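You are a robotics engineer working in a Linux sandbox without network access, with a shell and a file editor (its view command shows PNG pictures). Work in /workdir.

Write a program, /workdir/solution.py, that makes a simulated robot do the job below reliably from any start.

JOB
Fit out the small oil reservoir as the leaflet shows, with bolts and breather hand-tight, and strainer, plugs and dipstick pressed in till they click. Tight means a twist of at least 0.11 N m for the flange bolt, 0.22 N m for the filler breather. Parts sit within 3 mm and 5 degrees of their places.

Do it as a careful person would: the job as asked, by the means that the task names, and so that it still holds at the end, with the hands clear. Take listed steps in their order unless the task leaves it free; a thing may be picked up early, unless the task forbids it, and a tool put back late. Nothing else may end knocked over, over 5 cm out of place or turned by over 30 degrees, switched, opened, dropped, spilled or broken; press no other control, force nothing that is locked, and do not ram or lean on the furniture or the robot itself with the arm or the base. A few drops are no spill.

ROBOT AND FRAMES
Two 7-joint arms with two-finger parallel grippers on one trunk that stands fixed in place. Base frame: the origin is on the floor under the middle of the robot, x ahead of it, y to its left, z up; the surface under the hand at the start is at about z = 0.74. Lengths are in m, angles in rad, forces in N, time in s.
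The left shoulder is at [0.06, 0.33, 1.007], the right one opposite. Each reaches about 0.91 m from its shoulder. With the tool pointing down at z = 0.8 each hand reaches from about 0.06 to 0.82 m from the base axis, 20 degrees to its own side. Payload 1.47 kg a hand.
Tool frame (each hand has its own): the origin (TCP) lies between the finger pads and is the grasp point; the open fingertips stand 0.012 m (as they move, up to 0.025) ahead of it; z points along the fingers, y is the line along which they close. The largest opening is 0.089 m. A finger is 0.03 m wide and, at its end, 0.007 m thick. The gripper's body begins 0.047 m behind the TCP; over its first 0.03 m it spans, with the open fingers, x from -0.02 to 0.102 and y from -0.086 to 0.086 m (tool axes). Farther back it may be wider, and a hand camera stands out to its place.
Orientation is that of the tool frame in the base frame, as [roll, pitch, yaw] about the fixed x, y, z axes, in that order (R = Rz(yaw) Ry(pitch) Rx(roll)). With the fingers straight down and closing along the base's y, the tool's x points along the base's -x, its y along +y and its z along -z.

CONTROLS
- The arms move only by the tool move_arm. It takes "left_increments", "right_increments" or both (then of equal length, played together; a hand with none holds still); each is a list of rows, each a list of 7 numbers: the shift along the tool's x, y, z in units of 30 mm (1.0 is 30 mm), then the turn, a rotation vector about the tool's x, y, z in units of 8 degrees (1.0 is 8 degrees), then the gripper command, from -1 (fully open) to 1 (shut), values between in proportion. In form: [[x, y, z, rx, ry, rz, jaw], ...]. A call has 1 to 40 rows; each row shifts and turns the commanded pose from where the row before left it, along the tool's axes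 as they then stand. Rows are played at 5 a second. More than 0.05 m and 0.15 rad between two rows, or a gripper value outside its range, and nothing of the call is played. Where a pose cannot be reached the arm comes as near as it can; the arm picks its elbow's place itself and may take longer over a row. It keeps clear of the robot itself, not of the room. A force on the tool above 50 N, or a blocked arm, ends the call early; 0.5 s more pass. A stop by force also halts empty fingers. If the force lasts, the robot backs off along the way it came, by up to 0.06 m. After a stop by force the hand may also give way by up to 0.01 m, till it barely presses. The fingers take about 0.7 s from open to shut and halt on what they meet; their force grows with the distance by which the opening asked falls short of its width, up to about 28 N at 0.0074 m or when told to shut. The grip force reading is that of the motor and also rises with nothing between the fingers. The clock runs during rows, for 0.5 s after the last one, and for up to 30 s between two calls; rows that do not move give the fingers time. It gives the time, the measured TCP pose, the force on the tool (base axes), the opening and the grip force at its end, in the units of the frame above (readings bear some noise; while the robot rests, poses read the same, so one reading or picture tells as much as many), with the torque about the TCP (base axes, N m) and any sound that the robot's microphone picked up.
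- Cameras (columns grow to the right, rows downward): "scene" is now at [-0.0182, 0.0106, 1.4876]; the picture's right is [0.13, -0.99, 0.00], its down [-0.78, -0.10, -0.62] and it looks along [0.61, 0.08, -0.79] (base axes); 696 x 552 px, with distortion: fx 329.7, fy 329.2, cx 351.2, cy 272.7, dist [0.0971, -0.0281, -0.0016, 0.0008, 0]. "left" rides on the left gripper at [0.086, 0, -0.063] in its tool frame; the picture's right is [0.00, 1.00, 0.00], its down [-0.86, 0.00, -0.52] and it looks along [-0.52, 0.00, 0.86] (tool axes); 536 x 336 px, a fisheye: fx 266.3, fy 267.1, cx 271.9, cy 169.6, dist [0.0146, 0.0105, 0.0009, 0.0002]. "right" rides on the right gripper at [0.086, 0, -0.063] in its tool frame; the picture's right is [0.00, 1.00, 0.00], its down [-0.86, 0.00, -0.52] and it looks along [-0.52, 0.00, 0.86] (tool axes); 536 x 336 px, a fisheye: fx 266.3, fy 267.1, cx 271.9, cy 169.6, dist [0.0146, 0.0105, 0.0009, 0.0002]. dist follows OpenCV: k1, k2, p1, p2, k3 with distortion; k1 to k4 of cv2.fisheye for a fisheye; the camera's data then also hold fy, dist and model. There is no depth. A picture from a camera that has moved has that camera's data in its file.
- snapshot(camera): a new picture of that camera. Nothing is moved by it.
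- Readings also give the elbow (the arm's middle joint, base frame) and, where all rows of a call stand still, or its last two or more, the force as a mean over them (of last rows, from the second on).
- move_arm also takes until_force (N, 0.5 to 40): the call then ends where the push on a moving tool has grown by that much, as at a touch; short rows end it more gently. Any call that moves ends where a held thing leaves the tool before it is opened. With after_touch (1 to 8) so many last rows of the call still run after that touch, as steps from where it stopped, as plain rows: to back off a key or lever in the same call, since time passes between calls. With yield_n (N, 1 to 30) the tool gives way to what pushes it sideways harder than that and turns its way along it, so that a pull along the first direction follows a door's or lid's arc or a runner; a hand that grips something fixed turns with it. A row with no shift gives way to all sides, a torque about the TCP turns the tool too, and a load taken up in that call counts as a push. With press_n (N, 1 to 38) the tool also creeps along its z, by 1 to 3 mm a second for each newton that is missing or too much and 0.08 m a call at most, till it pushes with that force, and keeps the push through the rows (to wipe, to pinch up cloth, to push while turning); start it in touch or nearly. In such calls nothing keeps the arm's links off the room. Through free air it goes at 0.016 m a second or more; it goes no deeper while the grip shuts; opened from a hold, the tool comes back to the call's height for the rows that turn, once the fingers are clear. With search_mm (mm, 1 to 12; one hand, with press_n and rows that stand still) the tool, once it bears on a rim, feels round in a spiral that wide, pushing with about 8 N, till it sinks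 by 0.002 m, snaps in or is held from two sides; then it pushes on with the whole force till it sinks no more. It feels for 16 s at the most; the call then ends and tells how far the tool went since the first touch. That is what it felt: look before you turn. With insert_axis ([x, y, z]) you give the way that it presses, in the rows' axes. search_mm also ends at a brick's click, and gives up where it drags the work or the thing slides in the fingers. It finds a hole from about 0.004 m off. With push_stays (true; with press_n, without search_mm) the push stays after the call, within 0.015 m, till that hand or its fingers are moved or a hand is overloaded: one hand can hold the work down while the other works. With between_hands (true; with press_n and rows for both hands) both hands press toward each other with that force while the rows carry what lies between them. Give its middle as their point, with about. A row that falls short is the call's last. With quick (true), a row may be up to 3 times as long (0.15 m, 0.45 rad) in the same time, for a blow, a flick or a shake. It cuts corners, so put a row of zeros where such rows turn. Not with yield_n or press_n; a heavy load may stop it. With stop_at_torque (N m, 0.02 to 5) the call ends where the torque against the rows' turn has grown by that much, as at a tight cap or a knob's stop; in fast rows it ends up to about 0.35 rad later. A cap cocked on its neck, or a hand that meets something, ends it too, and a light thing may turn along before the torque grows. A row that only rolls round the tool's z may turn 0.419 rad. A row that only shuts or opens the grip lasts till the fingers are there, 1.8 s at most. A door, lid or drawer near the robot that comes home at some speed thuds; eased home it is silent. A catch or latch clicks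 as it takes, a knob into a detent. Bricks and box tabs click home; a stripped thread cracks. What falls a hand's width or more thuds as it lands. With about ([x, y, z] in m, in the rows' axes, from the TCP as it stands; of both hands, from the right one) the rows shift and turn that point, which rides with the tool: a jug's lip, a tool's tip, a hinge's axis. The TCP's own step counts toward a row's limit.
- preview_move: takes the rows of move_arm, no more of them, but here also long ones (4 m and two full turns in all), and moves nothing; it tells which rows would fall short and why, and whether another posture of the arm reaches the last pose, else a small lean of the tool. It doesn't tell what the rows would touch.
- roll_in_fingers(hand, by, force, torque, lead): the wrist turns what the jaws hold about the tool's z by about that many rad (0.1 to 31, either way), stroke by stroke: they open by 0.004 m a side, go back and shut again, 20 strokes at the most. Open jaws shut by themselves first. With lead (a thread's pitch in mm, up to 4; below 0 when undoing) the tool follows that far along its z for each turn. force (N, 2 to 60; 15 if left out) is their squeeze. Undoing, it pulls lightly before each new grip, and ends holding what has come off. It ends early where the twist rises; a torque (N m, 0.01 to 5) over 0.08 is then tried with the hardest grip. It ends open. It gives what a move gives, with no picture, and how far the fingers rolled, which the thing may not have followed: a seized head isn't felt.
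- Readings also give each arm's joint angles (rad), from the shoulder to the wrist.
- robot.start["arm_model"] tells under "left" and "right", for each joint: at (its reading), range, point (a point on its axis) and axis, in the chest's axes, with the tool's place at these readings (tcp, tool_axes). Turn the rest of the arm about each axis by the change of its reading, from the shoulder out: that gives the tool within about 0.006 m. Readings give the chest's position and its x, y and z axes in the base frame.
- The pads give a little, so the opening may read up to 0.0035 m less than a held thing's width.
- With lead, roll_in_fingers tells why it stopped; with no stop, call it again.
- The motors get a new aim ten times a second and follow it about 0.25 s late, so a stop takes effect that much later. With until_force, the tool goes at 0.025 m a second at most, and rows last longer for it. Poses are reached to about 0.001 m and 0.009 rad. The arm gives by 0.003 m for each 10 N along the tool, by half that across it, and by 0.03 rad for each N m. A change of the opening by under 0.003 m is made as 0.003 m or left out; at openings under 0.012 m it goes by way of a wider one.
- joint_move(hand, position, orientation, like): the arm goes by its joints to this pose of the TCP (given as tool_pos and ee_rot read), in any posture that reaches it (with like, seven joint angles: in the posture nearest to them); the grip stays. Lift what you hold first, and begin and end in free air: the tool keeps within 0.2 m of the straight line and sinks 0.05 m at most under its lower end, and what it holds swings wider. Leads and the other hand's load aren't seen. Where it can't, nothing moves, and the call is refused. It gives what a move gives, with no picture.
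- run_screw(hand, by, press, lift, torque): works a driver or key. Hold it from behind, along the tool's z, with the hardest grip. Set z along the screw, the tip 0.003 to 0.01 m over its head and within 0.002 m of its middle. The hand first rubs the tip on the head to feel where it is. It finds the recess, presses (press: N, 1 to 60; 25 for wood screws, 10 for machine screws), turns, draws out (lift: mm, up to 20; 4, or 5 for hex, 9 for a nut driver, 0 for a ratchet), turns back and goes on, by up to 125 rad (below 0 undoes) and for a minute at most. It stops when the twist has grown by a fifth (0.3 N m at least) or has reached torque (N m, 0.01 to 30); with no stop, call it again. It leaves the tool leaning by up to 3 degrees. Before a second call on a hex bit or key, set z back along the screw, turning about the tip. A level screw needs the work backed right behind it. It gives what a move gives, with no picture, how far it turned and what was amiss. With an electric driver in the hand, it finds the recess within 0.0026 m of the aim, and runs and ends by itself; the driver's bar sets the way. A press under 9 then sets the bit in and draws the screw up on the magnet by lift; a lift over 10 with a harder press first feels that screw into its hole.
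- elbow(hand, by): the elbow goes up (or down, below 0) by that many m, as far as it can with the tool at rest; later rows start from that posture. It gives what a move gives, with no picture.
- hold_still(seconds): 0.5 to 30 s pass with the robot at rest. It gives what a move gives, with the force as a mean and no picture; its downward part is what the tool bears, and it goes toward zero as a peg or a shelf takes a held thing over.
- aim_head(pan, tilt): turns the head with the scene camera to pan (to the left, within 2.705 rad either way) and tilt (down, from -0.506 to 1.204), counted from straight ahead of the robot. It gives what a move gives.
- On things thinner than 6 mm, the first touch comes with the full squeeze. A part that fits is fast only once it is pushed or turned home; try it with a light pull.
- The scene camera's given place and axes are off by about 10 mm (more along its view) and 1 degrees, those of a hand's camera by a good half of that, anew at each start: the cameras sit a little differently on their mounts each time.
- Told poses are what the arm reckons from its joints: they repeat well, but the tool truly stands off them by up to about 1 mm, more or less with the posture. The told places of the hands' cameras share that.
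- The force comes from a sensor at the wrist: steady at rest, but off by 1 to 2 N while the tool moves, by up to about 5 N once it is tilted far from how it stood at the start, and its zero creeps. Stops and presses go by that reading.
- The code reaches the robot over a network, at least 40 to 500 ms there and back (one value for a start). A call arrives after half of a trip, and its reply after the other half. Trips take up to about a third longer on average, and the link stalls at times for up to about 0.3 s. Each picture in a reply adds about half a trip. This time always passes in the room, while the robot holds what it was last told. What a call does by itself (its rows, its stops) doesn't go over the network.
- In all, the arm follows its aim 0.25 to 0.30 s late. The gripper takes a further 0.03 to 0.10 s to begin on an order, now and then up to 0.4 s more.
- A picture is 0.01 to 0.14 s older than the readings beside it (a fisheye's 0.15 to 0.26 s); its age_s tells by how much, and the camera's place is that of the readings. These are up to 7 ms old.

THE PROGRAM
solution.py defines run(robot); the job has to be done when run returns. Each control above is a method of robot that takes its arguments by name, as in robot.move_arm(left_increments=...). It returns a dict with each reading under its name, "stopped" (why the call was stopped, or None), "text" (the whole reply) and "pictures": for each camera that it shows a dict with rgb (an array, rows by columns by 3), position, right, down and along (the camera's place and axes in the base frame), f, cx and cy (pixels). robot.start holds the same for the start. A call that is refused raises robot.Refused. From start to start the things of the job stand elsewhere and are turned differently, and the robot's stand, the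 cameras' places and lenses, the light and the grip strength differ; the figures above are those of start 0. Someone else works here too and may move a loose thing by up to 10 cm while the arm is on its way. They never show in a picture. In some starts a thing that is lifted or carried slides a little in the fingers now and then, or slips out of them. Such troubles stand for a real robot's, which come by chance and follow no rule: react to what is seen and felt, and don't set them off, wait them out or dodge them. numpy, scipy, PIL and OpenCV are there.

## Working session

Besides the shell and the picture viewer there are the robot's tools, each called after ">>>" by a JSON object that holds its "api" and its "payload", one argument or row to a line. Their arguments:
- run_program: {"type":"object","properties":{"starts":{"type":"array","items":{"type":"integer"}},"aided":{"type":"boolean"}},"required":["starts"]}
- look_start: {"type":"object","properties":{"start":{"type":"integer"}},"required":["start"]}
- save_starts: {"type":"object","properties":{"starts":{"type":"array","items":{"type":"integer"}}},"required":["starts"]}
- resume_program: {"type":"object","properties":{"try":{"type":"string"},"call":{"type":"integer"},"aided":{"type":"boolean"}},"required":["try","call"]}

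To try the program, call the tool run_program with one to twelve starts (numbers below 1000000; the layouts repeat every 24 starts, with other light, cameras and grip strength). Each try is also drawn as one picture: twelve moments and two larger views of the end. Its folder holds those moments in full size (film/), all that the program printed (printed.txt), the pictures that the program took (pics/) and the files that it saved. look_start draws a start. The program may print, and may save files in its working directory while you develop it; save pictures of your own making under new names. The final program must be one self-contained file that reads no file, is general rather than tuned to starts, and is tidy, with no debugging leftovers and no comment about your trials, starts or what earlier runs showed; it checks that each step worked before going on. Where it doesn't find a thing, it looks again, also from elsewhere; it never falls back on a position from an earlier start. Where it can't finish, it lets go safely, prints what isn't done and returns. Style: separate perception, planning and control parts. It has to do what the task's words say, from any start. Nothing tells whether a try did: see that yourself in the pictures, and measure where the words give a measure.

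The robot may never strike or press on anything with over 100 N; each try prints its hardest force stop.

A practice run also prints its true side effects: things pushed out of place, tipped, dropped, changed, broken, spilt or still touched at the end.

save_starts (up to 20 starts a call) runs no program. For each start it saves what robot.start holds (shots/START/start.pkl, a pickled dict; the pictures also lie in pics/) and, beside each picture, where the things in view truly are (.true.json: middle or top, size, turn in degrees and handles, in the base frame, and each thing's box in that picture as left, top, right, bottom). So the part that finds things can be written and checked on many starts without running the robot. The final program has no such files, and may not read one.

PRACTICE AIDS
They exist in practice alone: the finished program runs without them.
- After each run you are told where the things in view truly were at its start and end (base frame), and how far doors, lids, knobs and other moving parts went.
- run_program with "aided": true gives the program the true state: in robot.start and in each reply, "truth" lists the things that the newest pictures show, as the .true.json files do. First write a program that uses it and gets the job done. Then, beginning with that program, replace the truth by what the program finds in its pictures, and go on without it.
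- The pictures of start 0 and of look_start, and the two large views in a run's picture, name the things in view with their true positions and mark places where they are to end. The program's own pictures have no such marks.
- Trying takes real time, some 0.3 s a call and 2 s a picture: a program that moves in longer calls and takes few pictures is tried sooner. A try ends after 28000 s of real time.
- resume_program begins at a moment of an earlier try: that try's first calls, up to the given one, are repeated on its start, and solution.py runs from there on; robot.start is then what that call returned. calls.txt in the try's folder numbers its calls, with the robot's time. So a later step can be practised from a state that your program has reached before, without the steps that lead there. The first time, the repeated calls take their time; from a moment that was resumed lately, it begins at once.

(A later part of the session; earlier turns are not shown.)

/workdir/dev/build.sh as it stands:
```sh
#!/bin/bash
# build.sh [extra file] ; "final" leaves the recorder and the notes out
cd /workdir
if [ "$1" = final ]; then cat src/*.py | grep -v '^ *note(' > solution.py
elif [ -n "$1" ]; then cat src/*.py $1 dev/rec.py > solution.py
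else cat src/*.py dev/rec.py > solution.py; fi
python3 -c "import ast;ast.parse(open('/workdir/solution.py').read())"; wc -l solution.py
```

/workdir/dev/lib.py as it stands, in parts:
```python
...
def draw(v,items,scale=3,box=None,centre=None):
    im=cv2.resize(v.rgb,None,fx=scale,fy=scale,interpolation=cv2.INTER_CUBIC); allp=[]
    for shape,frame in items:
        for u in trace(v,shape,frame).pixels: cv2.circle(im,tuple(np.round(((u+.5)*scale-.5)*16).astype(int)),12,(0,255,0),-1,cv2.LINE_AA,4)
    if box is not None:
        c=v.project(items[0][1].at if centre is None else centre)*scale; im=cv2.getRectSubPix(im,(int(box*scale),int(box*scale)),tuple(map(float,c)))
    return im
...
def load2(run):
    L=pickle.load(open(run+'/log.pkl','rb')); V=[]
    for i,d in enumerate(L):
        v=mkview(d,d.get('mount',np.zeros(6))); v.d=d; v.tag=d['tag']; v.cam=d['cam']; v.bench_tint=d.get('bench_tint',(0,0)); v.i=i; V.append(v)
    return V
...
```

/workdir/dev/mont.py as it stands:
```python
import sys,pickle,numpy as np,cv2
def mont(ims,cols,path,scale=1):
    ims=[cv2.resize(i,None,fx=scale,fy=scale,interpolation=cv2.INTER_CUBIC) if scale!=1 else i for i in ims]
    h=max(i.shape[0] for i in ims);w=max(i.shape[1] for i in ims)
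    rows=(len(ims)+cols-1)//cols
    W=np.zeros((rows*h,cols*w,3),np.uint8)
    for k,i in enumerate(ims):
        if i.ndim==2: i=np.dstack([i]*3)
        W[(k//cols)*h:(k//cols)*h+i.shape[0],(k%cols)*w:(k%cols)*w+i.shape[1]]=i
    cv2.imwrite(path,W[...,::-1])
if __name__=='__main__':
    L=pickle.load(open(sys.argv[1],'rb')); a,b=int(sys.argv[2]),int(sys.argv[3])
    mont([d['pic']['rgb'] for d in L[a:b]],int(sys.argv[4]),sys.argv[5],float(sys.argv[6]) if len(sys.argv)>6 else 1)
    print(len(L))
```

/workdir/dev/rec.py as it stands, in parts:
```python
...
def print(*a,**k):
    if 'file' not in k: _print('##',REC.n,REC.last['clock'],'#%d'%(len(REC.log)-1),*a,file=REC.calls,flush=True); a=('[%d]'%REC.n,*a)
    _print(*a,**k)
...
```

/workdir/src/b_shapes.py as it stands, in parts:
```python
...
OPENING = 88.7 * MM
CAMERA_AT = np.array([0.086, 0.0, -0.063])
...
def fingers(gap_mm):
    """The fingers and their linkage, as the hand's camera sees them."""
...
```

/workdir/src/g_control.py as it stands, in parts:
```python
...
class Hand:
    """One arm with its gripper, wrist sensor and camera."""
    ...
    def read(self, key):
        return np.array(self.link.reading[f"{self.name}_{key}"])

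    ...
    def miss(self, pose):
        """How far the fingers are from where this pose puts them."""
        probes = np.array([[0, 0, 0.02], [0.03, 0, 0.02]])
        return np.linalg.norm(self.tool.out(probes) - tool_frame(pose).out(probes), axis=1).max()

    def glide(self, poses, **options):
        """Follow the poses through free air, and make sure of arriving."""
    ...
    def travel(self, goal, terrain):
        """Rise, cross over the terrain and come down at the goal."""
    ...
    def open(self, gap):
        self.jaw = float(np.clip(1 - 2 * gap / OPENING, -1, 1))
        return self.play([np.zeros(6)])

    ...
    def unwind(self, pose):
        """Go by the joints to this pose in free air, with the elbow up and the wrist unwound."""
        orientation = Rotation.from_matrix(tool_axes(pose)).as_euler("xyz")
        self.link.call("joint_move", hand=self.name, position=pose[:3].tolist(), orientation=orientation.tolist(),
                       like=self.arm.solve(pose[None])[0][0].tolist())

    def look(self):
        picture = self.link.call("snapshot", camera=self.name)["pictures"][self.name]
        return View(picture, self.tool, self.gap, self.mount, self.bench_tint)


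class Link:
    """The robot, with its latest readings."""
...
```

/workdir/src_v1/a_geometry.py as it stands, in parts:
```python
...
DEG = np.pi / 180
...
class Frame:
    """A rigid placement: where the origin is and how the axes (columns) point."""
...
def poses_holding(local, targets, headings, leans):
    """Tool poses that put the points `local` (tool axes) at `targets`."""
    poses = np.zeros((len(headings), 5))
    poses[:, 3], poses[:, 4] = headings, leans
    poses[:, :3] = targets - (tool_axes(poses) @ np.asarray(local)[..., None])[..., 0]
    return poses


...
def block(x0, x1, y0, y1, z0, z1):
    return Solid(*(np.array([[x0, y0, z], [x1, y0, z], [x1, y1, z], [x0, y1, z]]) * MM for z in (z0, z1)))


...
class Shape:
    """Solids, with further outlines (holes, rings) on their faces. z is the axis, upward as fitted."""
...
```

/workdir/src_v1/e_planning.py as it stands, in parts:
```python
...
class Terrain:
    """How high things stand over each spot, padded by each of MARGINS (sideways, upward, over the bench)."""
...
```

View /workdir/tmp/a.png

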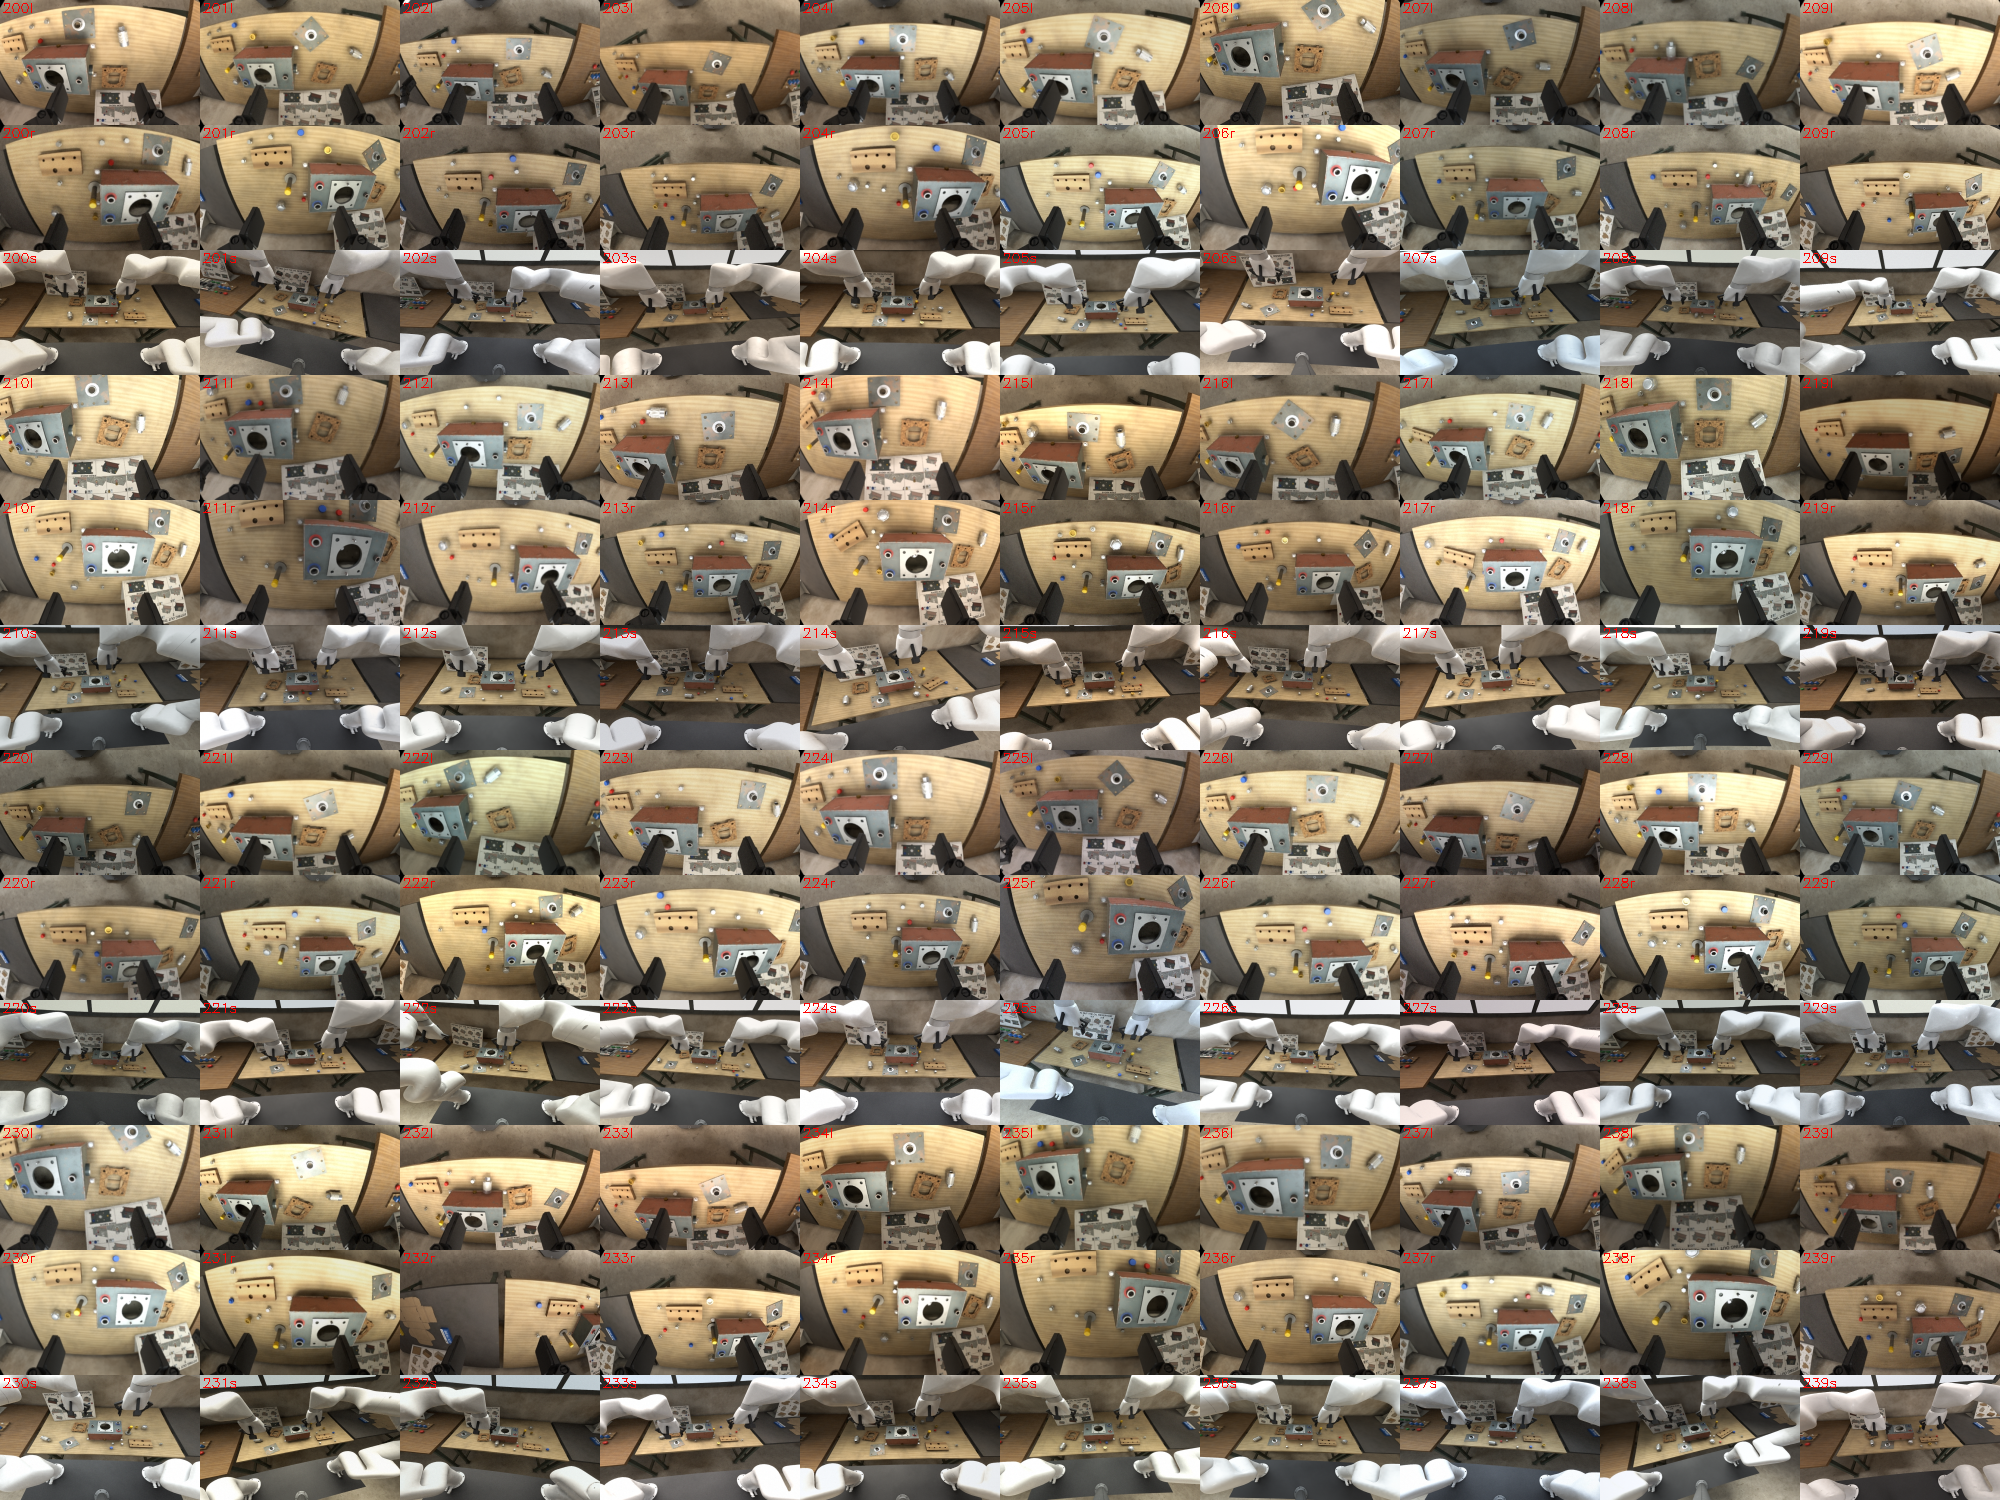

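View /workdir/tmp/b.png

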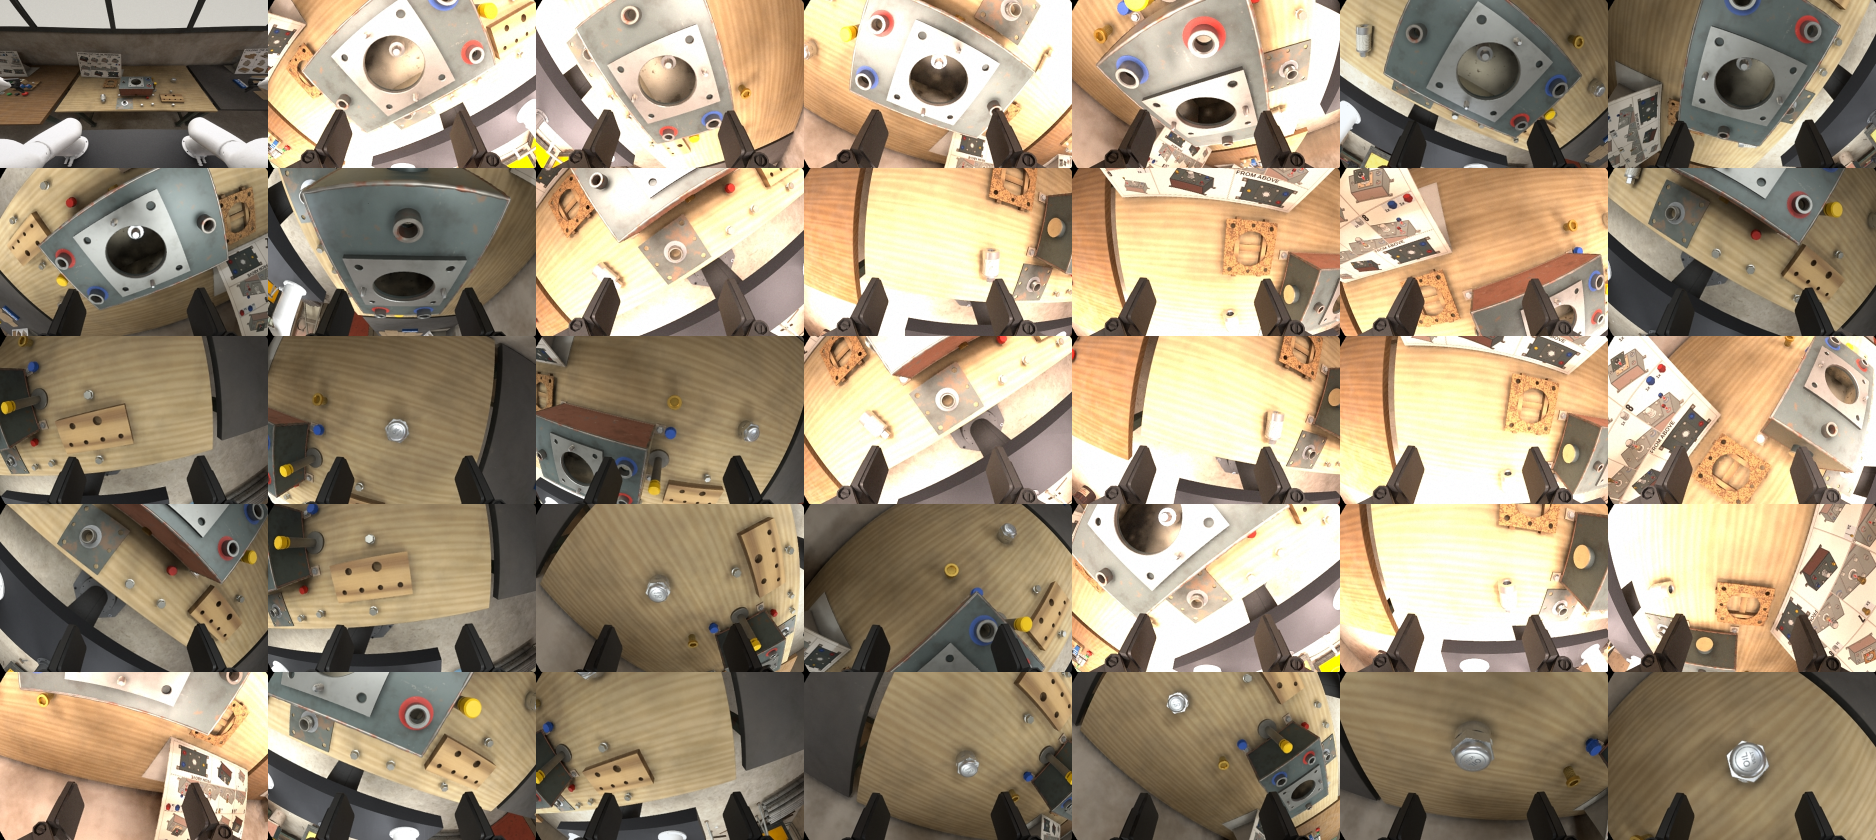

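```bash
cd /workdir && head -c 1500 dev/j_hand.py; echo; grep -l j_hand -r runs/*/solution.py | head; ls runs/015_start2 runs/013_start2 runs/017_start21; grep -c "" runs/015_start2/trace.txt; cat runs/015_start2/printed.txt | head -20
```

```text
def run(robot):
    link=Link(robot); B,A=[Hand(link,n) for n in('left','right')]; bench=.74
    for h in (A,B): h.unwind(h.home)
    T=Terrain(bench,[(Shape([block(480,1000,-800,800,740,890)]),Frame(np.zeros(3)))])
    def tr(h,tag):
        robot.tag=tag; h.look(); t=[t for t in robot.log[-1]['truth'] if t['name']=='flange bolt' and np.linalg.norm(t['centre']-h.tool.at)<.06]
        print(tag,[(np.round(h.tool.into(np.array(u['centre']))*1e3,1).tolist(),u['yaw'],u['tilt']) for u in t],round(h.gap*1e3,1),h.read('wrist_force'))
    c=np.array([.634,-.294,.7535]); p=poses_holding([0,0,fingertip(.01)],c,[-18*DEG],[0])[0]
    A.open(.03); A.travel(raised(p,.13),T); A.glide(raised(p,.03)); tr(A,'pre'); A.glide(p); A.settle(p); A.shut(); A.glide(raised(p,.15)); tr(A,'held'); A.load=np.zeros((1,3))
    m=np.array([.42,0,.98]); s=float(robot.start['left_tool_pos'][0]>0)
    pa=poses_holding([0,0,fingertip(.01)+.0025],m,[90*DEG],[90*DEG])[0]
    A.travel(pa,T); A.settle(pa); tr(A,'presented')
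    B.open(.035); pb=poses_holding([0,0,fingertip(.017)+.0025],m,[-90*DEG],[90*DEG])[0]
    back=lambda p,d: p-np.r_[tool_axes(p)[:,2]*d,0,0]
    B.travel(back(pb,.1),T); tr(B,'far'); B.glide(back(pb,.03)); tr(B,'near')
    r=B.follow([pb],step=.01,until_force=4); print(r['stopped'],B.miss(pb),r['text'][-300:]); B.settle(pb); tr(B,'at')
    B.shut(); tr(B,'shut'); print(A.read('wrist_force')); A.open(.03); tr(B,'released'); A.glide(back(A.pose,.06)); tr(B,'away'); B.load=np.zeros((1,3))
    A.tr
runs/013_start2:
calls.txt
film.png
log.pkl
printed.txt
solution.py

runs/015_start2:
calls.txt
film.png
log.pkl
printed.txt
solution.py
trace.txt

runs/017_start21:
calls.txt
film.png
log.pkl
printed.txt
solution.py
trace.txt
56
big      0.7   0.4  -0.0   3.5   0.7  -0.1
 zero    0.5  -0.2   0.1   3.5   0.7  -0.1
 hold    0.5  -0.2   0.1   3.5   0.7  -0.1
 fix     0.5  -0.2   0.1  -5.6  -0.0  -1.6  |    0.5  -0.1   0.1  -5.6  -0.0  -1.6
 fix    -0.4  -0.2  -0.0   4.5   0.8  -2.2  |   -0.4  -0.2  -0.1   3.5   0.7  -1.1
 fix    -0.4  -0.2  -0.1   3.5   0.7  -1.1  |   -0.4  -0.2  -0.1   3.5   0.7  -1.1
big     -0.2   1.6  -0.3  -8.2  -2.6   5.7
 zero    0.2   1.2  -0.4  -8.2  -2.6   6.7
 hold    0.2   1.2  -0.5  -8.2  -2.6   6.7
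 fix    -0.1  -0.5   0.6   1.0  -1.3  -2.2  |   -0.1  -0.5   0.6   1.0  -1.3  -2.2
 fix    -0.2   0.4  -0.6   1.0  -1.3  -2.2  |   -0.2   0.4  -0.5   1.0  -1.3  -2.2
 fix    -0.1  -0.5   0.6   1.0  -1.3  -2.2  |   -0.1  -0.5   0.5   1.0  -1.3  -2.2
big      1.0  -0.4  -0.3   3.8   0.8   1.6
 zero    1.1   0.0  -0.3   3.9   1.8   1.6
 hold    1.1   0.0  -0.3   3.9   1.8   1.6
 fix    -0.1   0.2  -0.3  -5.4   1.4   0.7  |   -0.0   0.1  -0.4  -5.4   1.4   0.7
 fix    -0.0  -0.1   0.8   3.8   0.8   1.6  |   -0.0  -0.1   0.7   3.9   1.8   1.6
 fix     0.2   0.0  -0.2  -5.2   2.4   0.7  |    0.2  -0.1  -0.2  -5.2   2.4   0.7
big     -0.6   0.2   0.1   6.5  -1.8  -2.7
 zero   -0.5   0.2  -0.0   6.5  -1.8  -2.7
```

```bash
cd /workdir && cat > dev/j_body.py <<'EOF'
def run(robot):
    link=Link(robot); B,A=[Hand(link,n) for n in('left','right')]
    class S: things=[]
    class X: scene=S
    global FIT; FIT=X
    for h in (A,B): h.unwind(h.home)
    T=Terrain(.74,[(Shape([block(200,1000,-800,800,740,890)]),Frame(np.zeros(3)))])
    m=np.array([.38,-.06,1.0])
    pb=poses_holding(CAMERA_AT,m+[0,.26,.08],[90*DEG],[-59*DEG])[0]
    B.open(OPENING); B.unwind(pb); print(B.miss(pb))
    A.open(.026)
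    A.travel(np.r_[m,0,0],T)
    for hd in (0,45,90,135,180,-45,-90):
        if hd==-45: A.glide(np.r_[m,90*DEG,0]); A.glide(np.r_[m,0,0])
        try: A.glide(np.r_[m,hd*DEG,0])
        except Trouble as t: print(t)
        robot.tag='h%d'%hd; B.look()
EOF
dev/build.sh dev/j_body.py
```

```text
2164 solution.py
```

>>> {"api": "run_program", "payload": {
  "starts": [2],
  "aided": true
}}

```text
start 2: the program ran to its end; ended at 44 s after 23 calls; force stops 0; side effects: none; picture: runs/024_start2/film.png
truly, at the start (base frame, m): cork gasket middle [0.528, 0.241, 0.755], turned -91.0 degrees; cover plate middle [0.36, 0.259, 0.753], turned -179.0 degrees; filler screen middle [0.639, -0.129, 0.758], turned -71.0 degrees; suction strainer middle [0.454, 0.46, 0.761], turned 131.0 degrees; flange bolt middle [0.457, -0.404, 0.752], turned -48.0 degrees; flange bolt middle [0.257, -0.332, 0.752], turned -23.0 degrees; flange bolt middle [0.341, -0.445, 0.752], turned -93.0 degrees; flange bolt middle [0.33, -0.034, 0.752], turned 80.0 degrees; filler breather middle [0.3, 0.021, 0.763], turned -172.0 degrees; blue port plug middle [0.464, -0.487, 0.752], turned -169.0 degrees; dipstick middle [0.476, -0.173, 0.808], turned -91.0 degrees; gasket rest middle [0.528, 0.241, 0.747], turned -91.0 degrees; dipstick stand middle [0.476, -0.173, 0.79], turned -91.0 degrees; bolt holder middle [0.35, -0.305, 0.751], turned -90.0 degrees; leaflet middle [0.756, 0.315, 0.873], turned -82.0 degrees
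truly, at the end (base frame, m): cork gasket middle [0.528, 0.241, 0.755], turned -91.0 degrees; cover plate middle [0.36, 0.259, 0.753], turned -179.0 degrees; filler screen middle [0.639, -0.129, 0.758], turned -71.0 degrees; suction strainer middle [0.454, 0.46, 0.761], turned 131.0 degrees; flange bolt middle [0.457, -0.404, 0.752], turned -48.0 degrees; flange bolt middle [0.257, -0.332, 0.752], turned -23.0 degrees; flange bolt middle [0.341, -0.445, 0.752], turned -93.0 degrees; flange bolt middle [0.33, -0.034, 0.752], turned 80.0 degrees; filler breather middle [0.3, 0.021, 0.763], turned -172.0 degrees; blue port plug middle [0.464, -0.487, 0.752], turned -169.0 degrees; dipstick middle [0.476, -0.173, 0.808], turned -91.0 degrees; dipstick stand middle [0.476, -0.173, 0.79], turned -91.0 degrees; bolt holder middle [0.35, -0.305, 0.751], turned -90.0 degrees; gasket rest middle [0.528, 0.241, 0.747], turned -91.0 degrees
[4] 0.0009370207373484697
[23] cpu 0 pictures 7
```

```bash
cd /workdir && cat > dev/t27.py <<'EOF'
exec(open('dev/lib.py').read())
V=load2('runs/024_start2'); ims=[]
def body(): return [block(-30, 30, -52, 52, -80, -47), block(-38, 38, -52, 52, -150, -80),block(-58, -38, -17, 17, -120, -78), block(30, 111, -16, 16, -110, -45),block(-50, 50, -50, 50, -300, -150)]
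for v in [V[i] for i in (0,1,2,3,4,6)]:
    st=v.d['state']; T=Frame(np.array(st['right_tool_pos']),Rotation.from_euler('xyz',st['right_ee_rot']).as_matrix())
    im=draw(v,[(Shape(body(),step=.004),T),(Shape(fingers(26).solids,step=.004),T)],scale=2.5)
    ims.append(im[:,340:1000])
cv2.imwrite('tmp/a.png',np.vstack([np.hstack(ims[:3]),np.hstack(ims[3:])])[...,::-1])
EOF
python3 dev/t27.py
```

```text
(no output)
```

View /workdir/tmp/a.png

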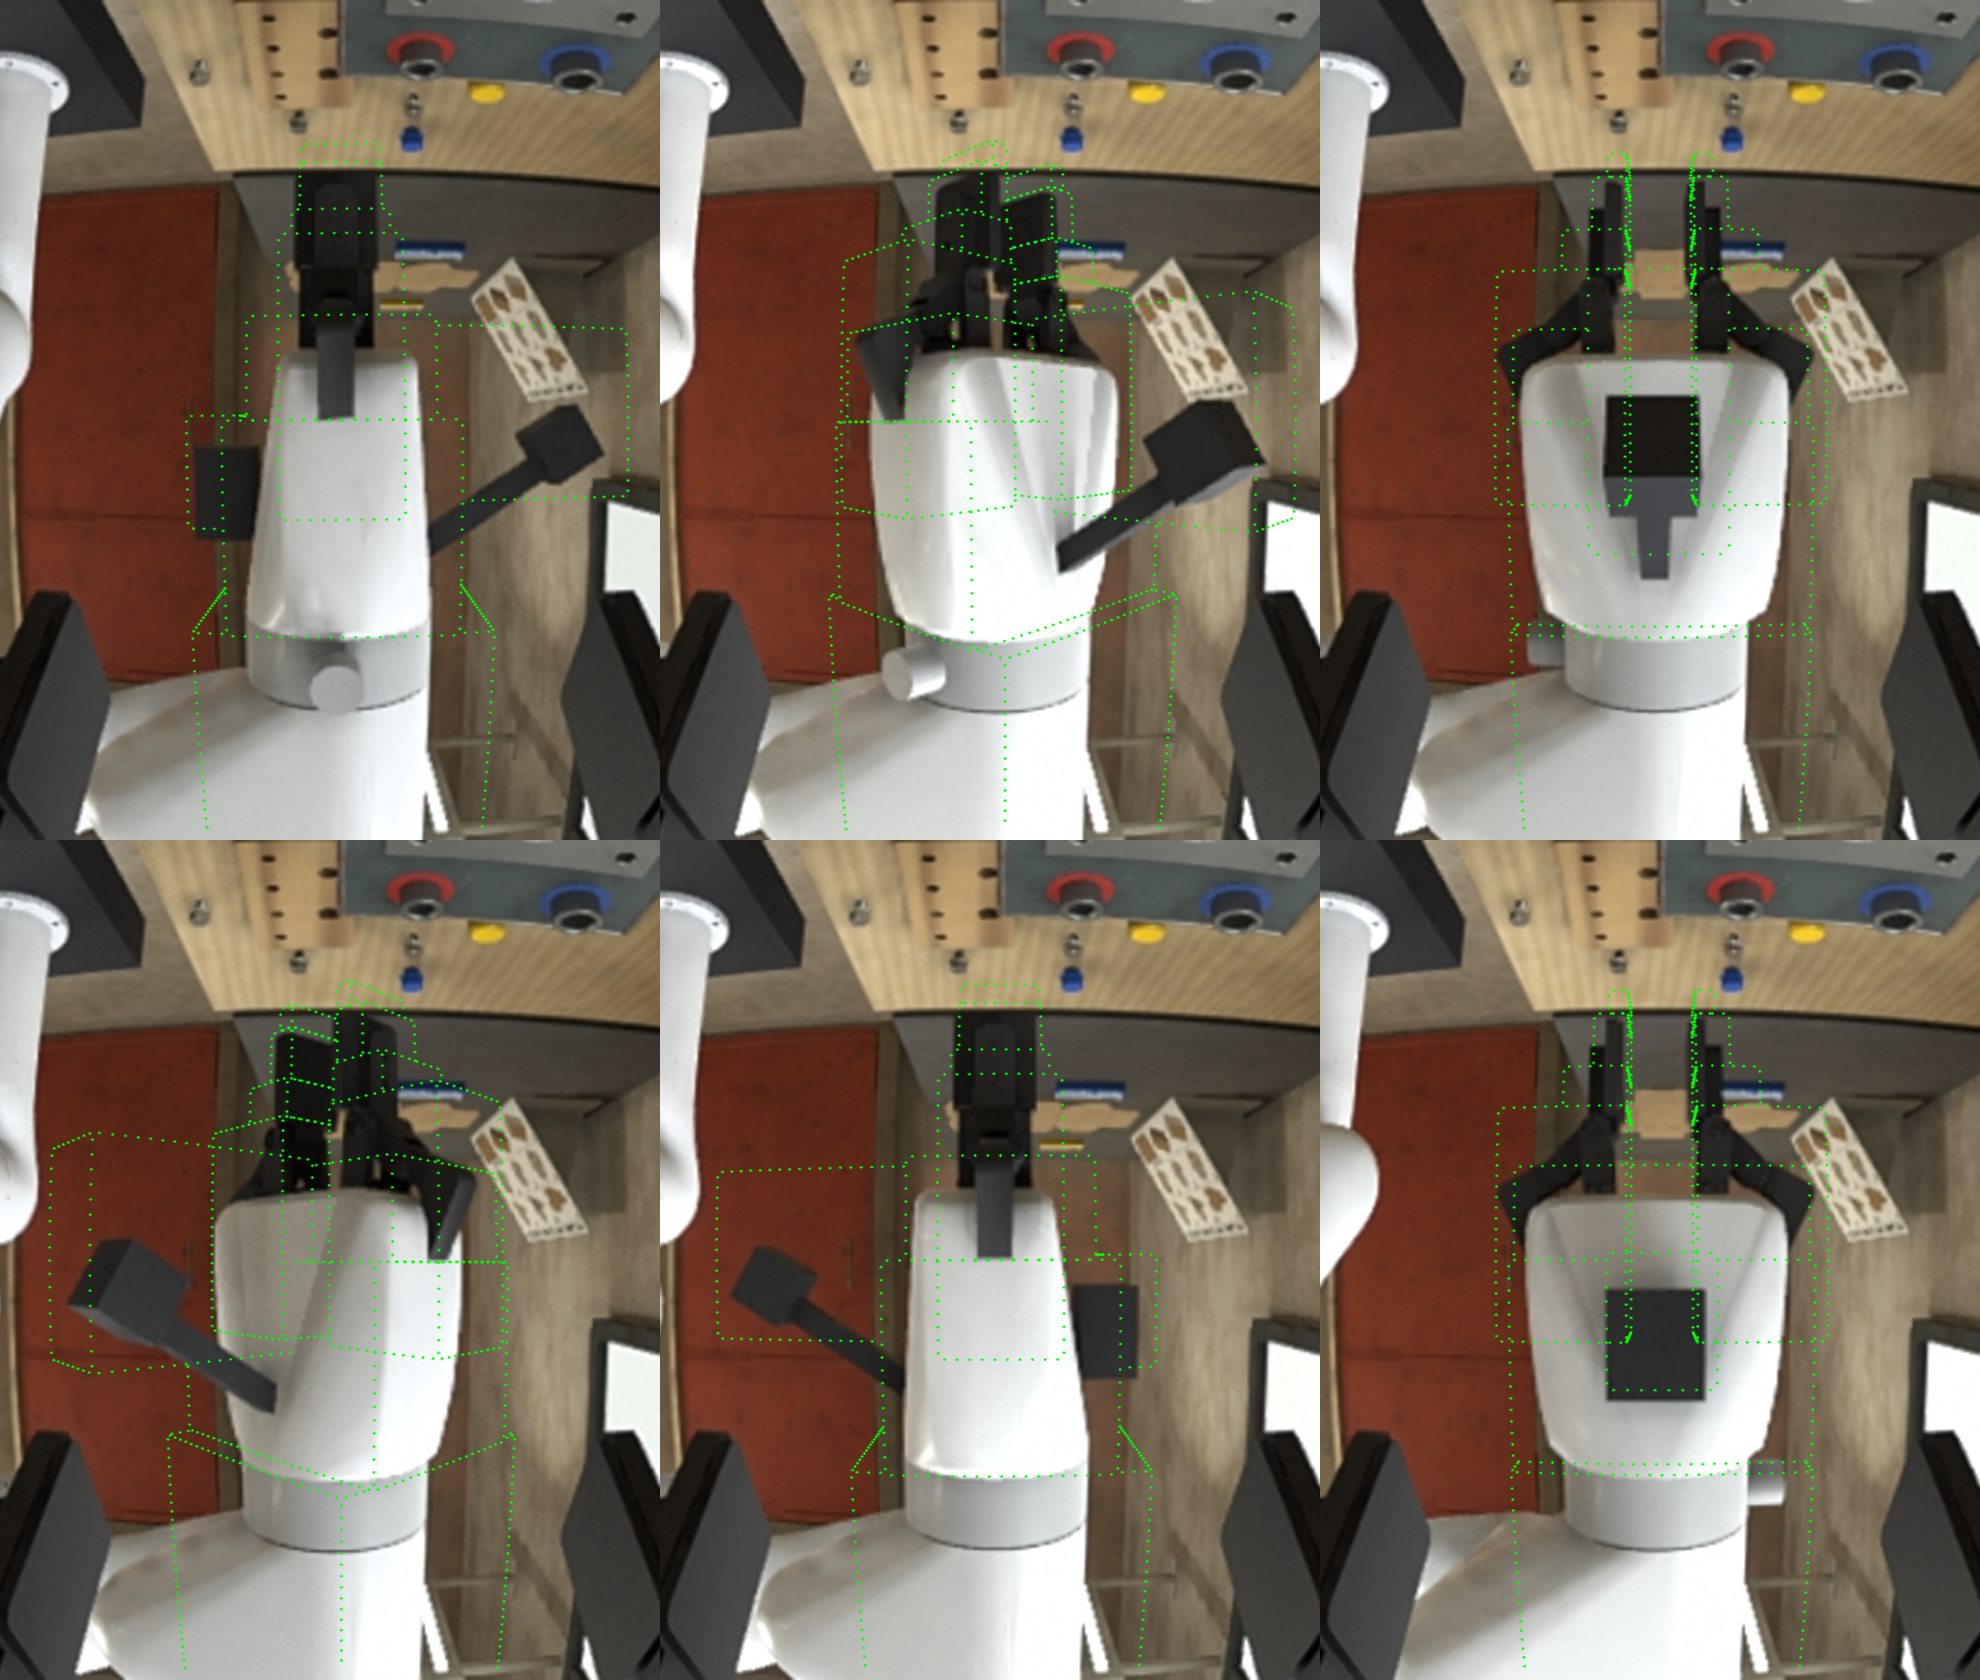

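```bash
cd /workdir && awk '($1=="##" && $2>=160 && $2<=175) || ($1>=163 && $1<=178 && $1!="##")' runs/021_start129/trace.txt | cut -c1-420 | sed 's/ q \[[^]]*\]//'; echo; awk '($1=="##" && $2>=362 && $2<=376) || ($1>=368 && $1<=375 && $1!="##")' runs/021_start130/trace.txt | cut -c1-420 | sed 's/ q \[[^]]*\]//'
```

```text
## 162 398.1 #32 gripped [0.6, -0.0, 17.2] -5.0
163 400.9 move_ l 7  [0.3793, 0.3586, 0.811] [3.14, 0.094, 0.002] F [0.2, -0.3, -6.0] T [0.05, 0.02, -0.01] g 0.032  PART cover [0.378, 0.359, 0.794] [0.3, -0.4, 17.0] tilt 0
164 402.3 move_ l 2  [0.3789, 0.3587, 0.8156] [3.14, 0.094, 0.002] F [0.1, -0.7, -6.4] T [0.09, 0.02, -0.02] g 0.032  PART cover [0.378, 0.359, 0.798] [0.8, -0.3, 17.6] tilt 0
165 406.4 move_ l 16  [0.5211, 0.1389, 0.9393] [3.141, 0.089, -0.752] F [0.4, -0.2, -6.1] T [0.01, 0.05, 0.0] g 0.032  PART cover [0.52, 0.14, 0.922] [-0.0, -0.1, 17.4] tilt 0
166 407.7 move_ l 2  [0.5206, 0.1395, 0.933] [-3.142, 0.089, -0.761] F [-0.1, -0.3, -6.2] T [0.03, -0.02, -0.01] g 0.0315  PART cover [0.52, 0.14, 0.909] [1.4, 0.0, 24.0] tilt 0
167 snapshot left #33 
## 167 407.7 #33 in hand cover [0.68, 0.44, -0.07] [-0.06, -0.54, -0.68] 0.797 0.257 err [0.2, -0.7, 6.8] tilt 1/0
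## 167 407.7 #33 seat [-0.19, 0.25, 0.0] 0.005 0.004
168 409.6 move_ l 2  [0.5203, 0.1406, 0.9245] [-3.14, 0.075, -0.761] F [-0.2, -0.3, -6.1] T [0.04, -0.03, -0.01] g 0.0315  PART cover [0.52, 0.141, 0.9] [1.3, -0.0, 24.5] tilt 1
169 411.4 move_ l 10 {'until_force': 3} [0.5202, 0.1398, 0.9196] [-3.141, 0.072, -0.766] F [1.7, -2.7, -7.3] T [-0.08, 0.1, -0.15] g 0.032 {'stopped': 'stopped in row 5 (left hand): the force on the tool changed by as much'} PART cover [0.52, 0.14, 0.895] [1.5, 0.0, 24.6] tilt 1
## 169 411.4 #33 touch [-0.0, -0.8, 10.3]
170 418.9 move_ l 3 {'press_n': 8, 'search_mm': 4} [0.5207, 0.1392, 0.9156] [3.14, 0.089, -0.766] F [0.9, -1.7, -4.8] T [-0.03, -0.01, -0.05] g 0.032 {'stopped': 'stopped in row 3 (left hand): it sank and bears again, or is held from', 'the left tool went since the first touch': '[0.0004, -0.0006, -0.0003]'} PART cover [0.52, 0.14, 0.892] [1.0, -0.1, 23.6] tilt 0
171 421.6 move_ l 8 {'press_n': 2, 'yield_n': 1} [0.5206, 0.1392, 0.9156] [3.138, 0.089, -0.771] F [-0.1, -0.7, -3.6] T [0.22, -0.06, -0.05] g 0.032  PART cover [0.52, 0.14, 0.892] [1.1, -0.2, 23.6] tilt 0
## 171 421.6 #33 felt [0.4, -1.4, 6.3]
172 423.7 move_ l 6  [0.519, 0.1412, 0.923] [3.131, 0.082, -0.771] F [4.2, -2.7, -19.9] T [-0.01, 0.0, -0.24] g 0.032  PART cover [0.52, 0.14, 0.892] [4.1, -0.2, 30.8] tilt 0
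## 172 423.7 #33 Trying again: the left arm did not get there: it fell short.
173 425.2 move_ l 3  [0.5212, 0.1402, 0.9489] [-3.133, 0.075, -0.761] F [0.1, -0.5, -0.8] T [0.07, 0.02, -0.01] g 0.0 {'stopped': 'stopped in row 3 (left hand): the held thing left the tool; the comman'} PART cover [0.52, 0.14, 0.892] [3.5, 1.5, 56.8] tilt 0
174 426.5 move_ l 1  [0.5212, 0.1401, 0.949] [-3.133, 0.077, -0.761] F [-0.1, -0.2, -0.7] T [0.02, 0.0, -0.01] g 0.0107  PART cover [0.52, 0.14, 0.892] [3.6, 1.4, 56.9] tilt 0
175 428.8 move_ l 7  [0.5204, 0.1406, 0.9993] [-3.14, 0.07, -0.762] F [0.1, -0.3, -0.9] T [0.03, 0.02, -0.01] g 0.0107  PART cover [0.52, 0.14, 0.892] [7.6, 0.9, 107.0] tilt 0
176 430.1 move_ l 2  [0.521, 0.1404, 1.0017] [3.138, 0.075, -0.763] F [0.1, -0.4, -0.7] T [0.05, 0.02, -0.01] g 0.0107  PART cover [0.52, 0.14, 0.892] [7.8, 0.6, 109.4] tilt 0
177 434.4 move_ l 17  [0.2586, 0.5497, 1.1004] [3.14, -0.002, 0.838] F [-0.1, -0.4, -0.5] T [0.05, -0.02, -0.01] g 0.0107  PART cover [0.52, 0.14, 0.892] [-130.1, 468.0, 208.9] tilt 0
178 435.7 joint l 0  [0.2598, 0.5495, 1.1003] [3.14, 0.0, 0.838] F [0.2, -0.2, -0.5] T [0.02, 0.02, -0.01] g 0.0107  PART cover [0.52, 0.14, 0.892] [-130.3, 467.0, 209.0] tilt 0

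## 365 797.6 #55 gripped [-1.1, -0.0, 30.7] 5.0
368 804.7 move_ r 17  [0.6702, -0.0085, 0.9432] [3.135, -0.089, 0.524] F [-1.0, 0.2, -0.6] T [-0.03, -0.16, -0.02] g 0.0172  PART bolt [0.672, -0.008, 0.909] [-1.2, 0.2, 34.2] tilt 1
369 805.7 move_ r 2  [0.6688, -0.0065, 0.9364] [-3.136, -0.085, 0.522] F [-0.9, -0.2, -0.6] T [0.03, -0.13, -0.01] g 0.0172  PART bolt [0.67, -0.006, 0.903] [-1.6, 0.4, 33.4] tilt 0
370 snapshot right #56 
## 370 805.7 #56 in hand bolt [3.3, -0.3, 0.0] [-0.2, 0.8, 2.6] 0.924 0.446 err [2.7, 2.3, 2.9] tilt 1/0
## 370 805.7 #56 seat [-0.42, 0.82, 0.0] -0.002 -0.002
371 806.9 move_ r 2  [0.6666, -0.0093, 0.9284] [-3.14, -0.075, 0.524] F [-0.2, 0.5, 0.5] T [-0.02, -0.03, -0.02] g 0.0172  PART bolt [0.668, -0.009, 0.895] [-1.1, 0.5, 33.4] tilt 0
372 807.9 move_ r 2  [0.6665, -0.0086, 0.9284] [-3.141, -0.073, 0.522] F [-0.4, -0.7, 2.1] T [-0.06, -0.07, -0.02] g 0.0172  PART bolt [0.668, -0.008, 0.895] [-0.8, 0.2, 33.4] tilt 0
373 809.2 move_ r 9 {'until_force': 3} [0.6668, -0.008, 0.9279] [-3.14, -0.075, 0.524] F [-0.1, 0.5, -0.2] T [0.01, -0.22, -0.02] g 0.0172 {'stopped': 'stopped in row 4 (right hand): the force on the tool changed by as muc'} PART bolt [0.668, -0.008, 0.894] [-1.5, 0.7, 33.9] tilt 0
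## 373 809.2 #56 touch [0.1, 0.4, 15.7]
374 826.4 move_ r 3 {'press_n': 8, 'search_mm': 4} [0.6761, -0.0169, 0.9236] [-3.14, -0.063, 0.494] F [-1.3, -0.1, -0.4] T [0.04, -0.2, -0.02] g 0.0 {'stopped': 'stopped in row 3 (right hand): the held thing left the tool; the comma', 'the right tool went since the first touch': '[0.0072, -0.009, 0.0026]'} PART bolt [0.671, -0.007, 0.887] [-2.1, -11.1, 36.6] tilt 0
## 374 826.4 #56 Trying again: the bolt has slipped out of the fingers.
375 827.4 move_ r 1  [0.6765, -0.0174, 0.925] [-3.14, -0.063, 0.496] F [-0.4, 0.2, -0.3] T [-0.02, -0.06, -0.02] g 0.0109  PART bolt [0.671, -0.007, 0.887] [-2.3, -11.7, 38.0] tilt 0
```

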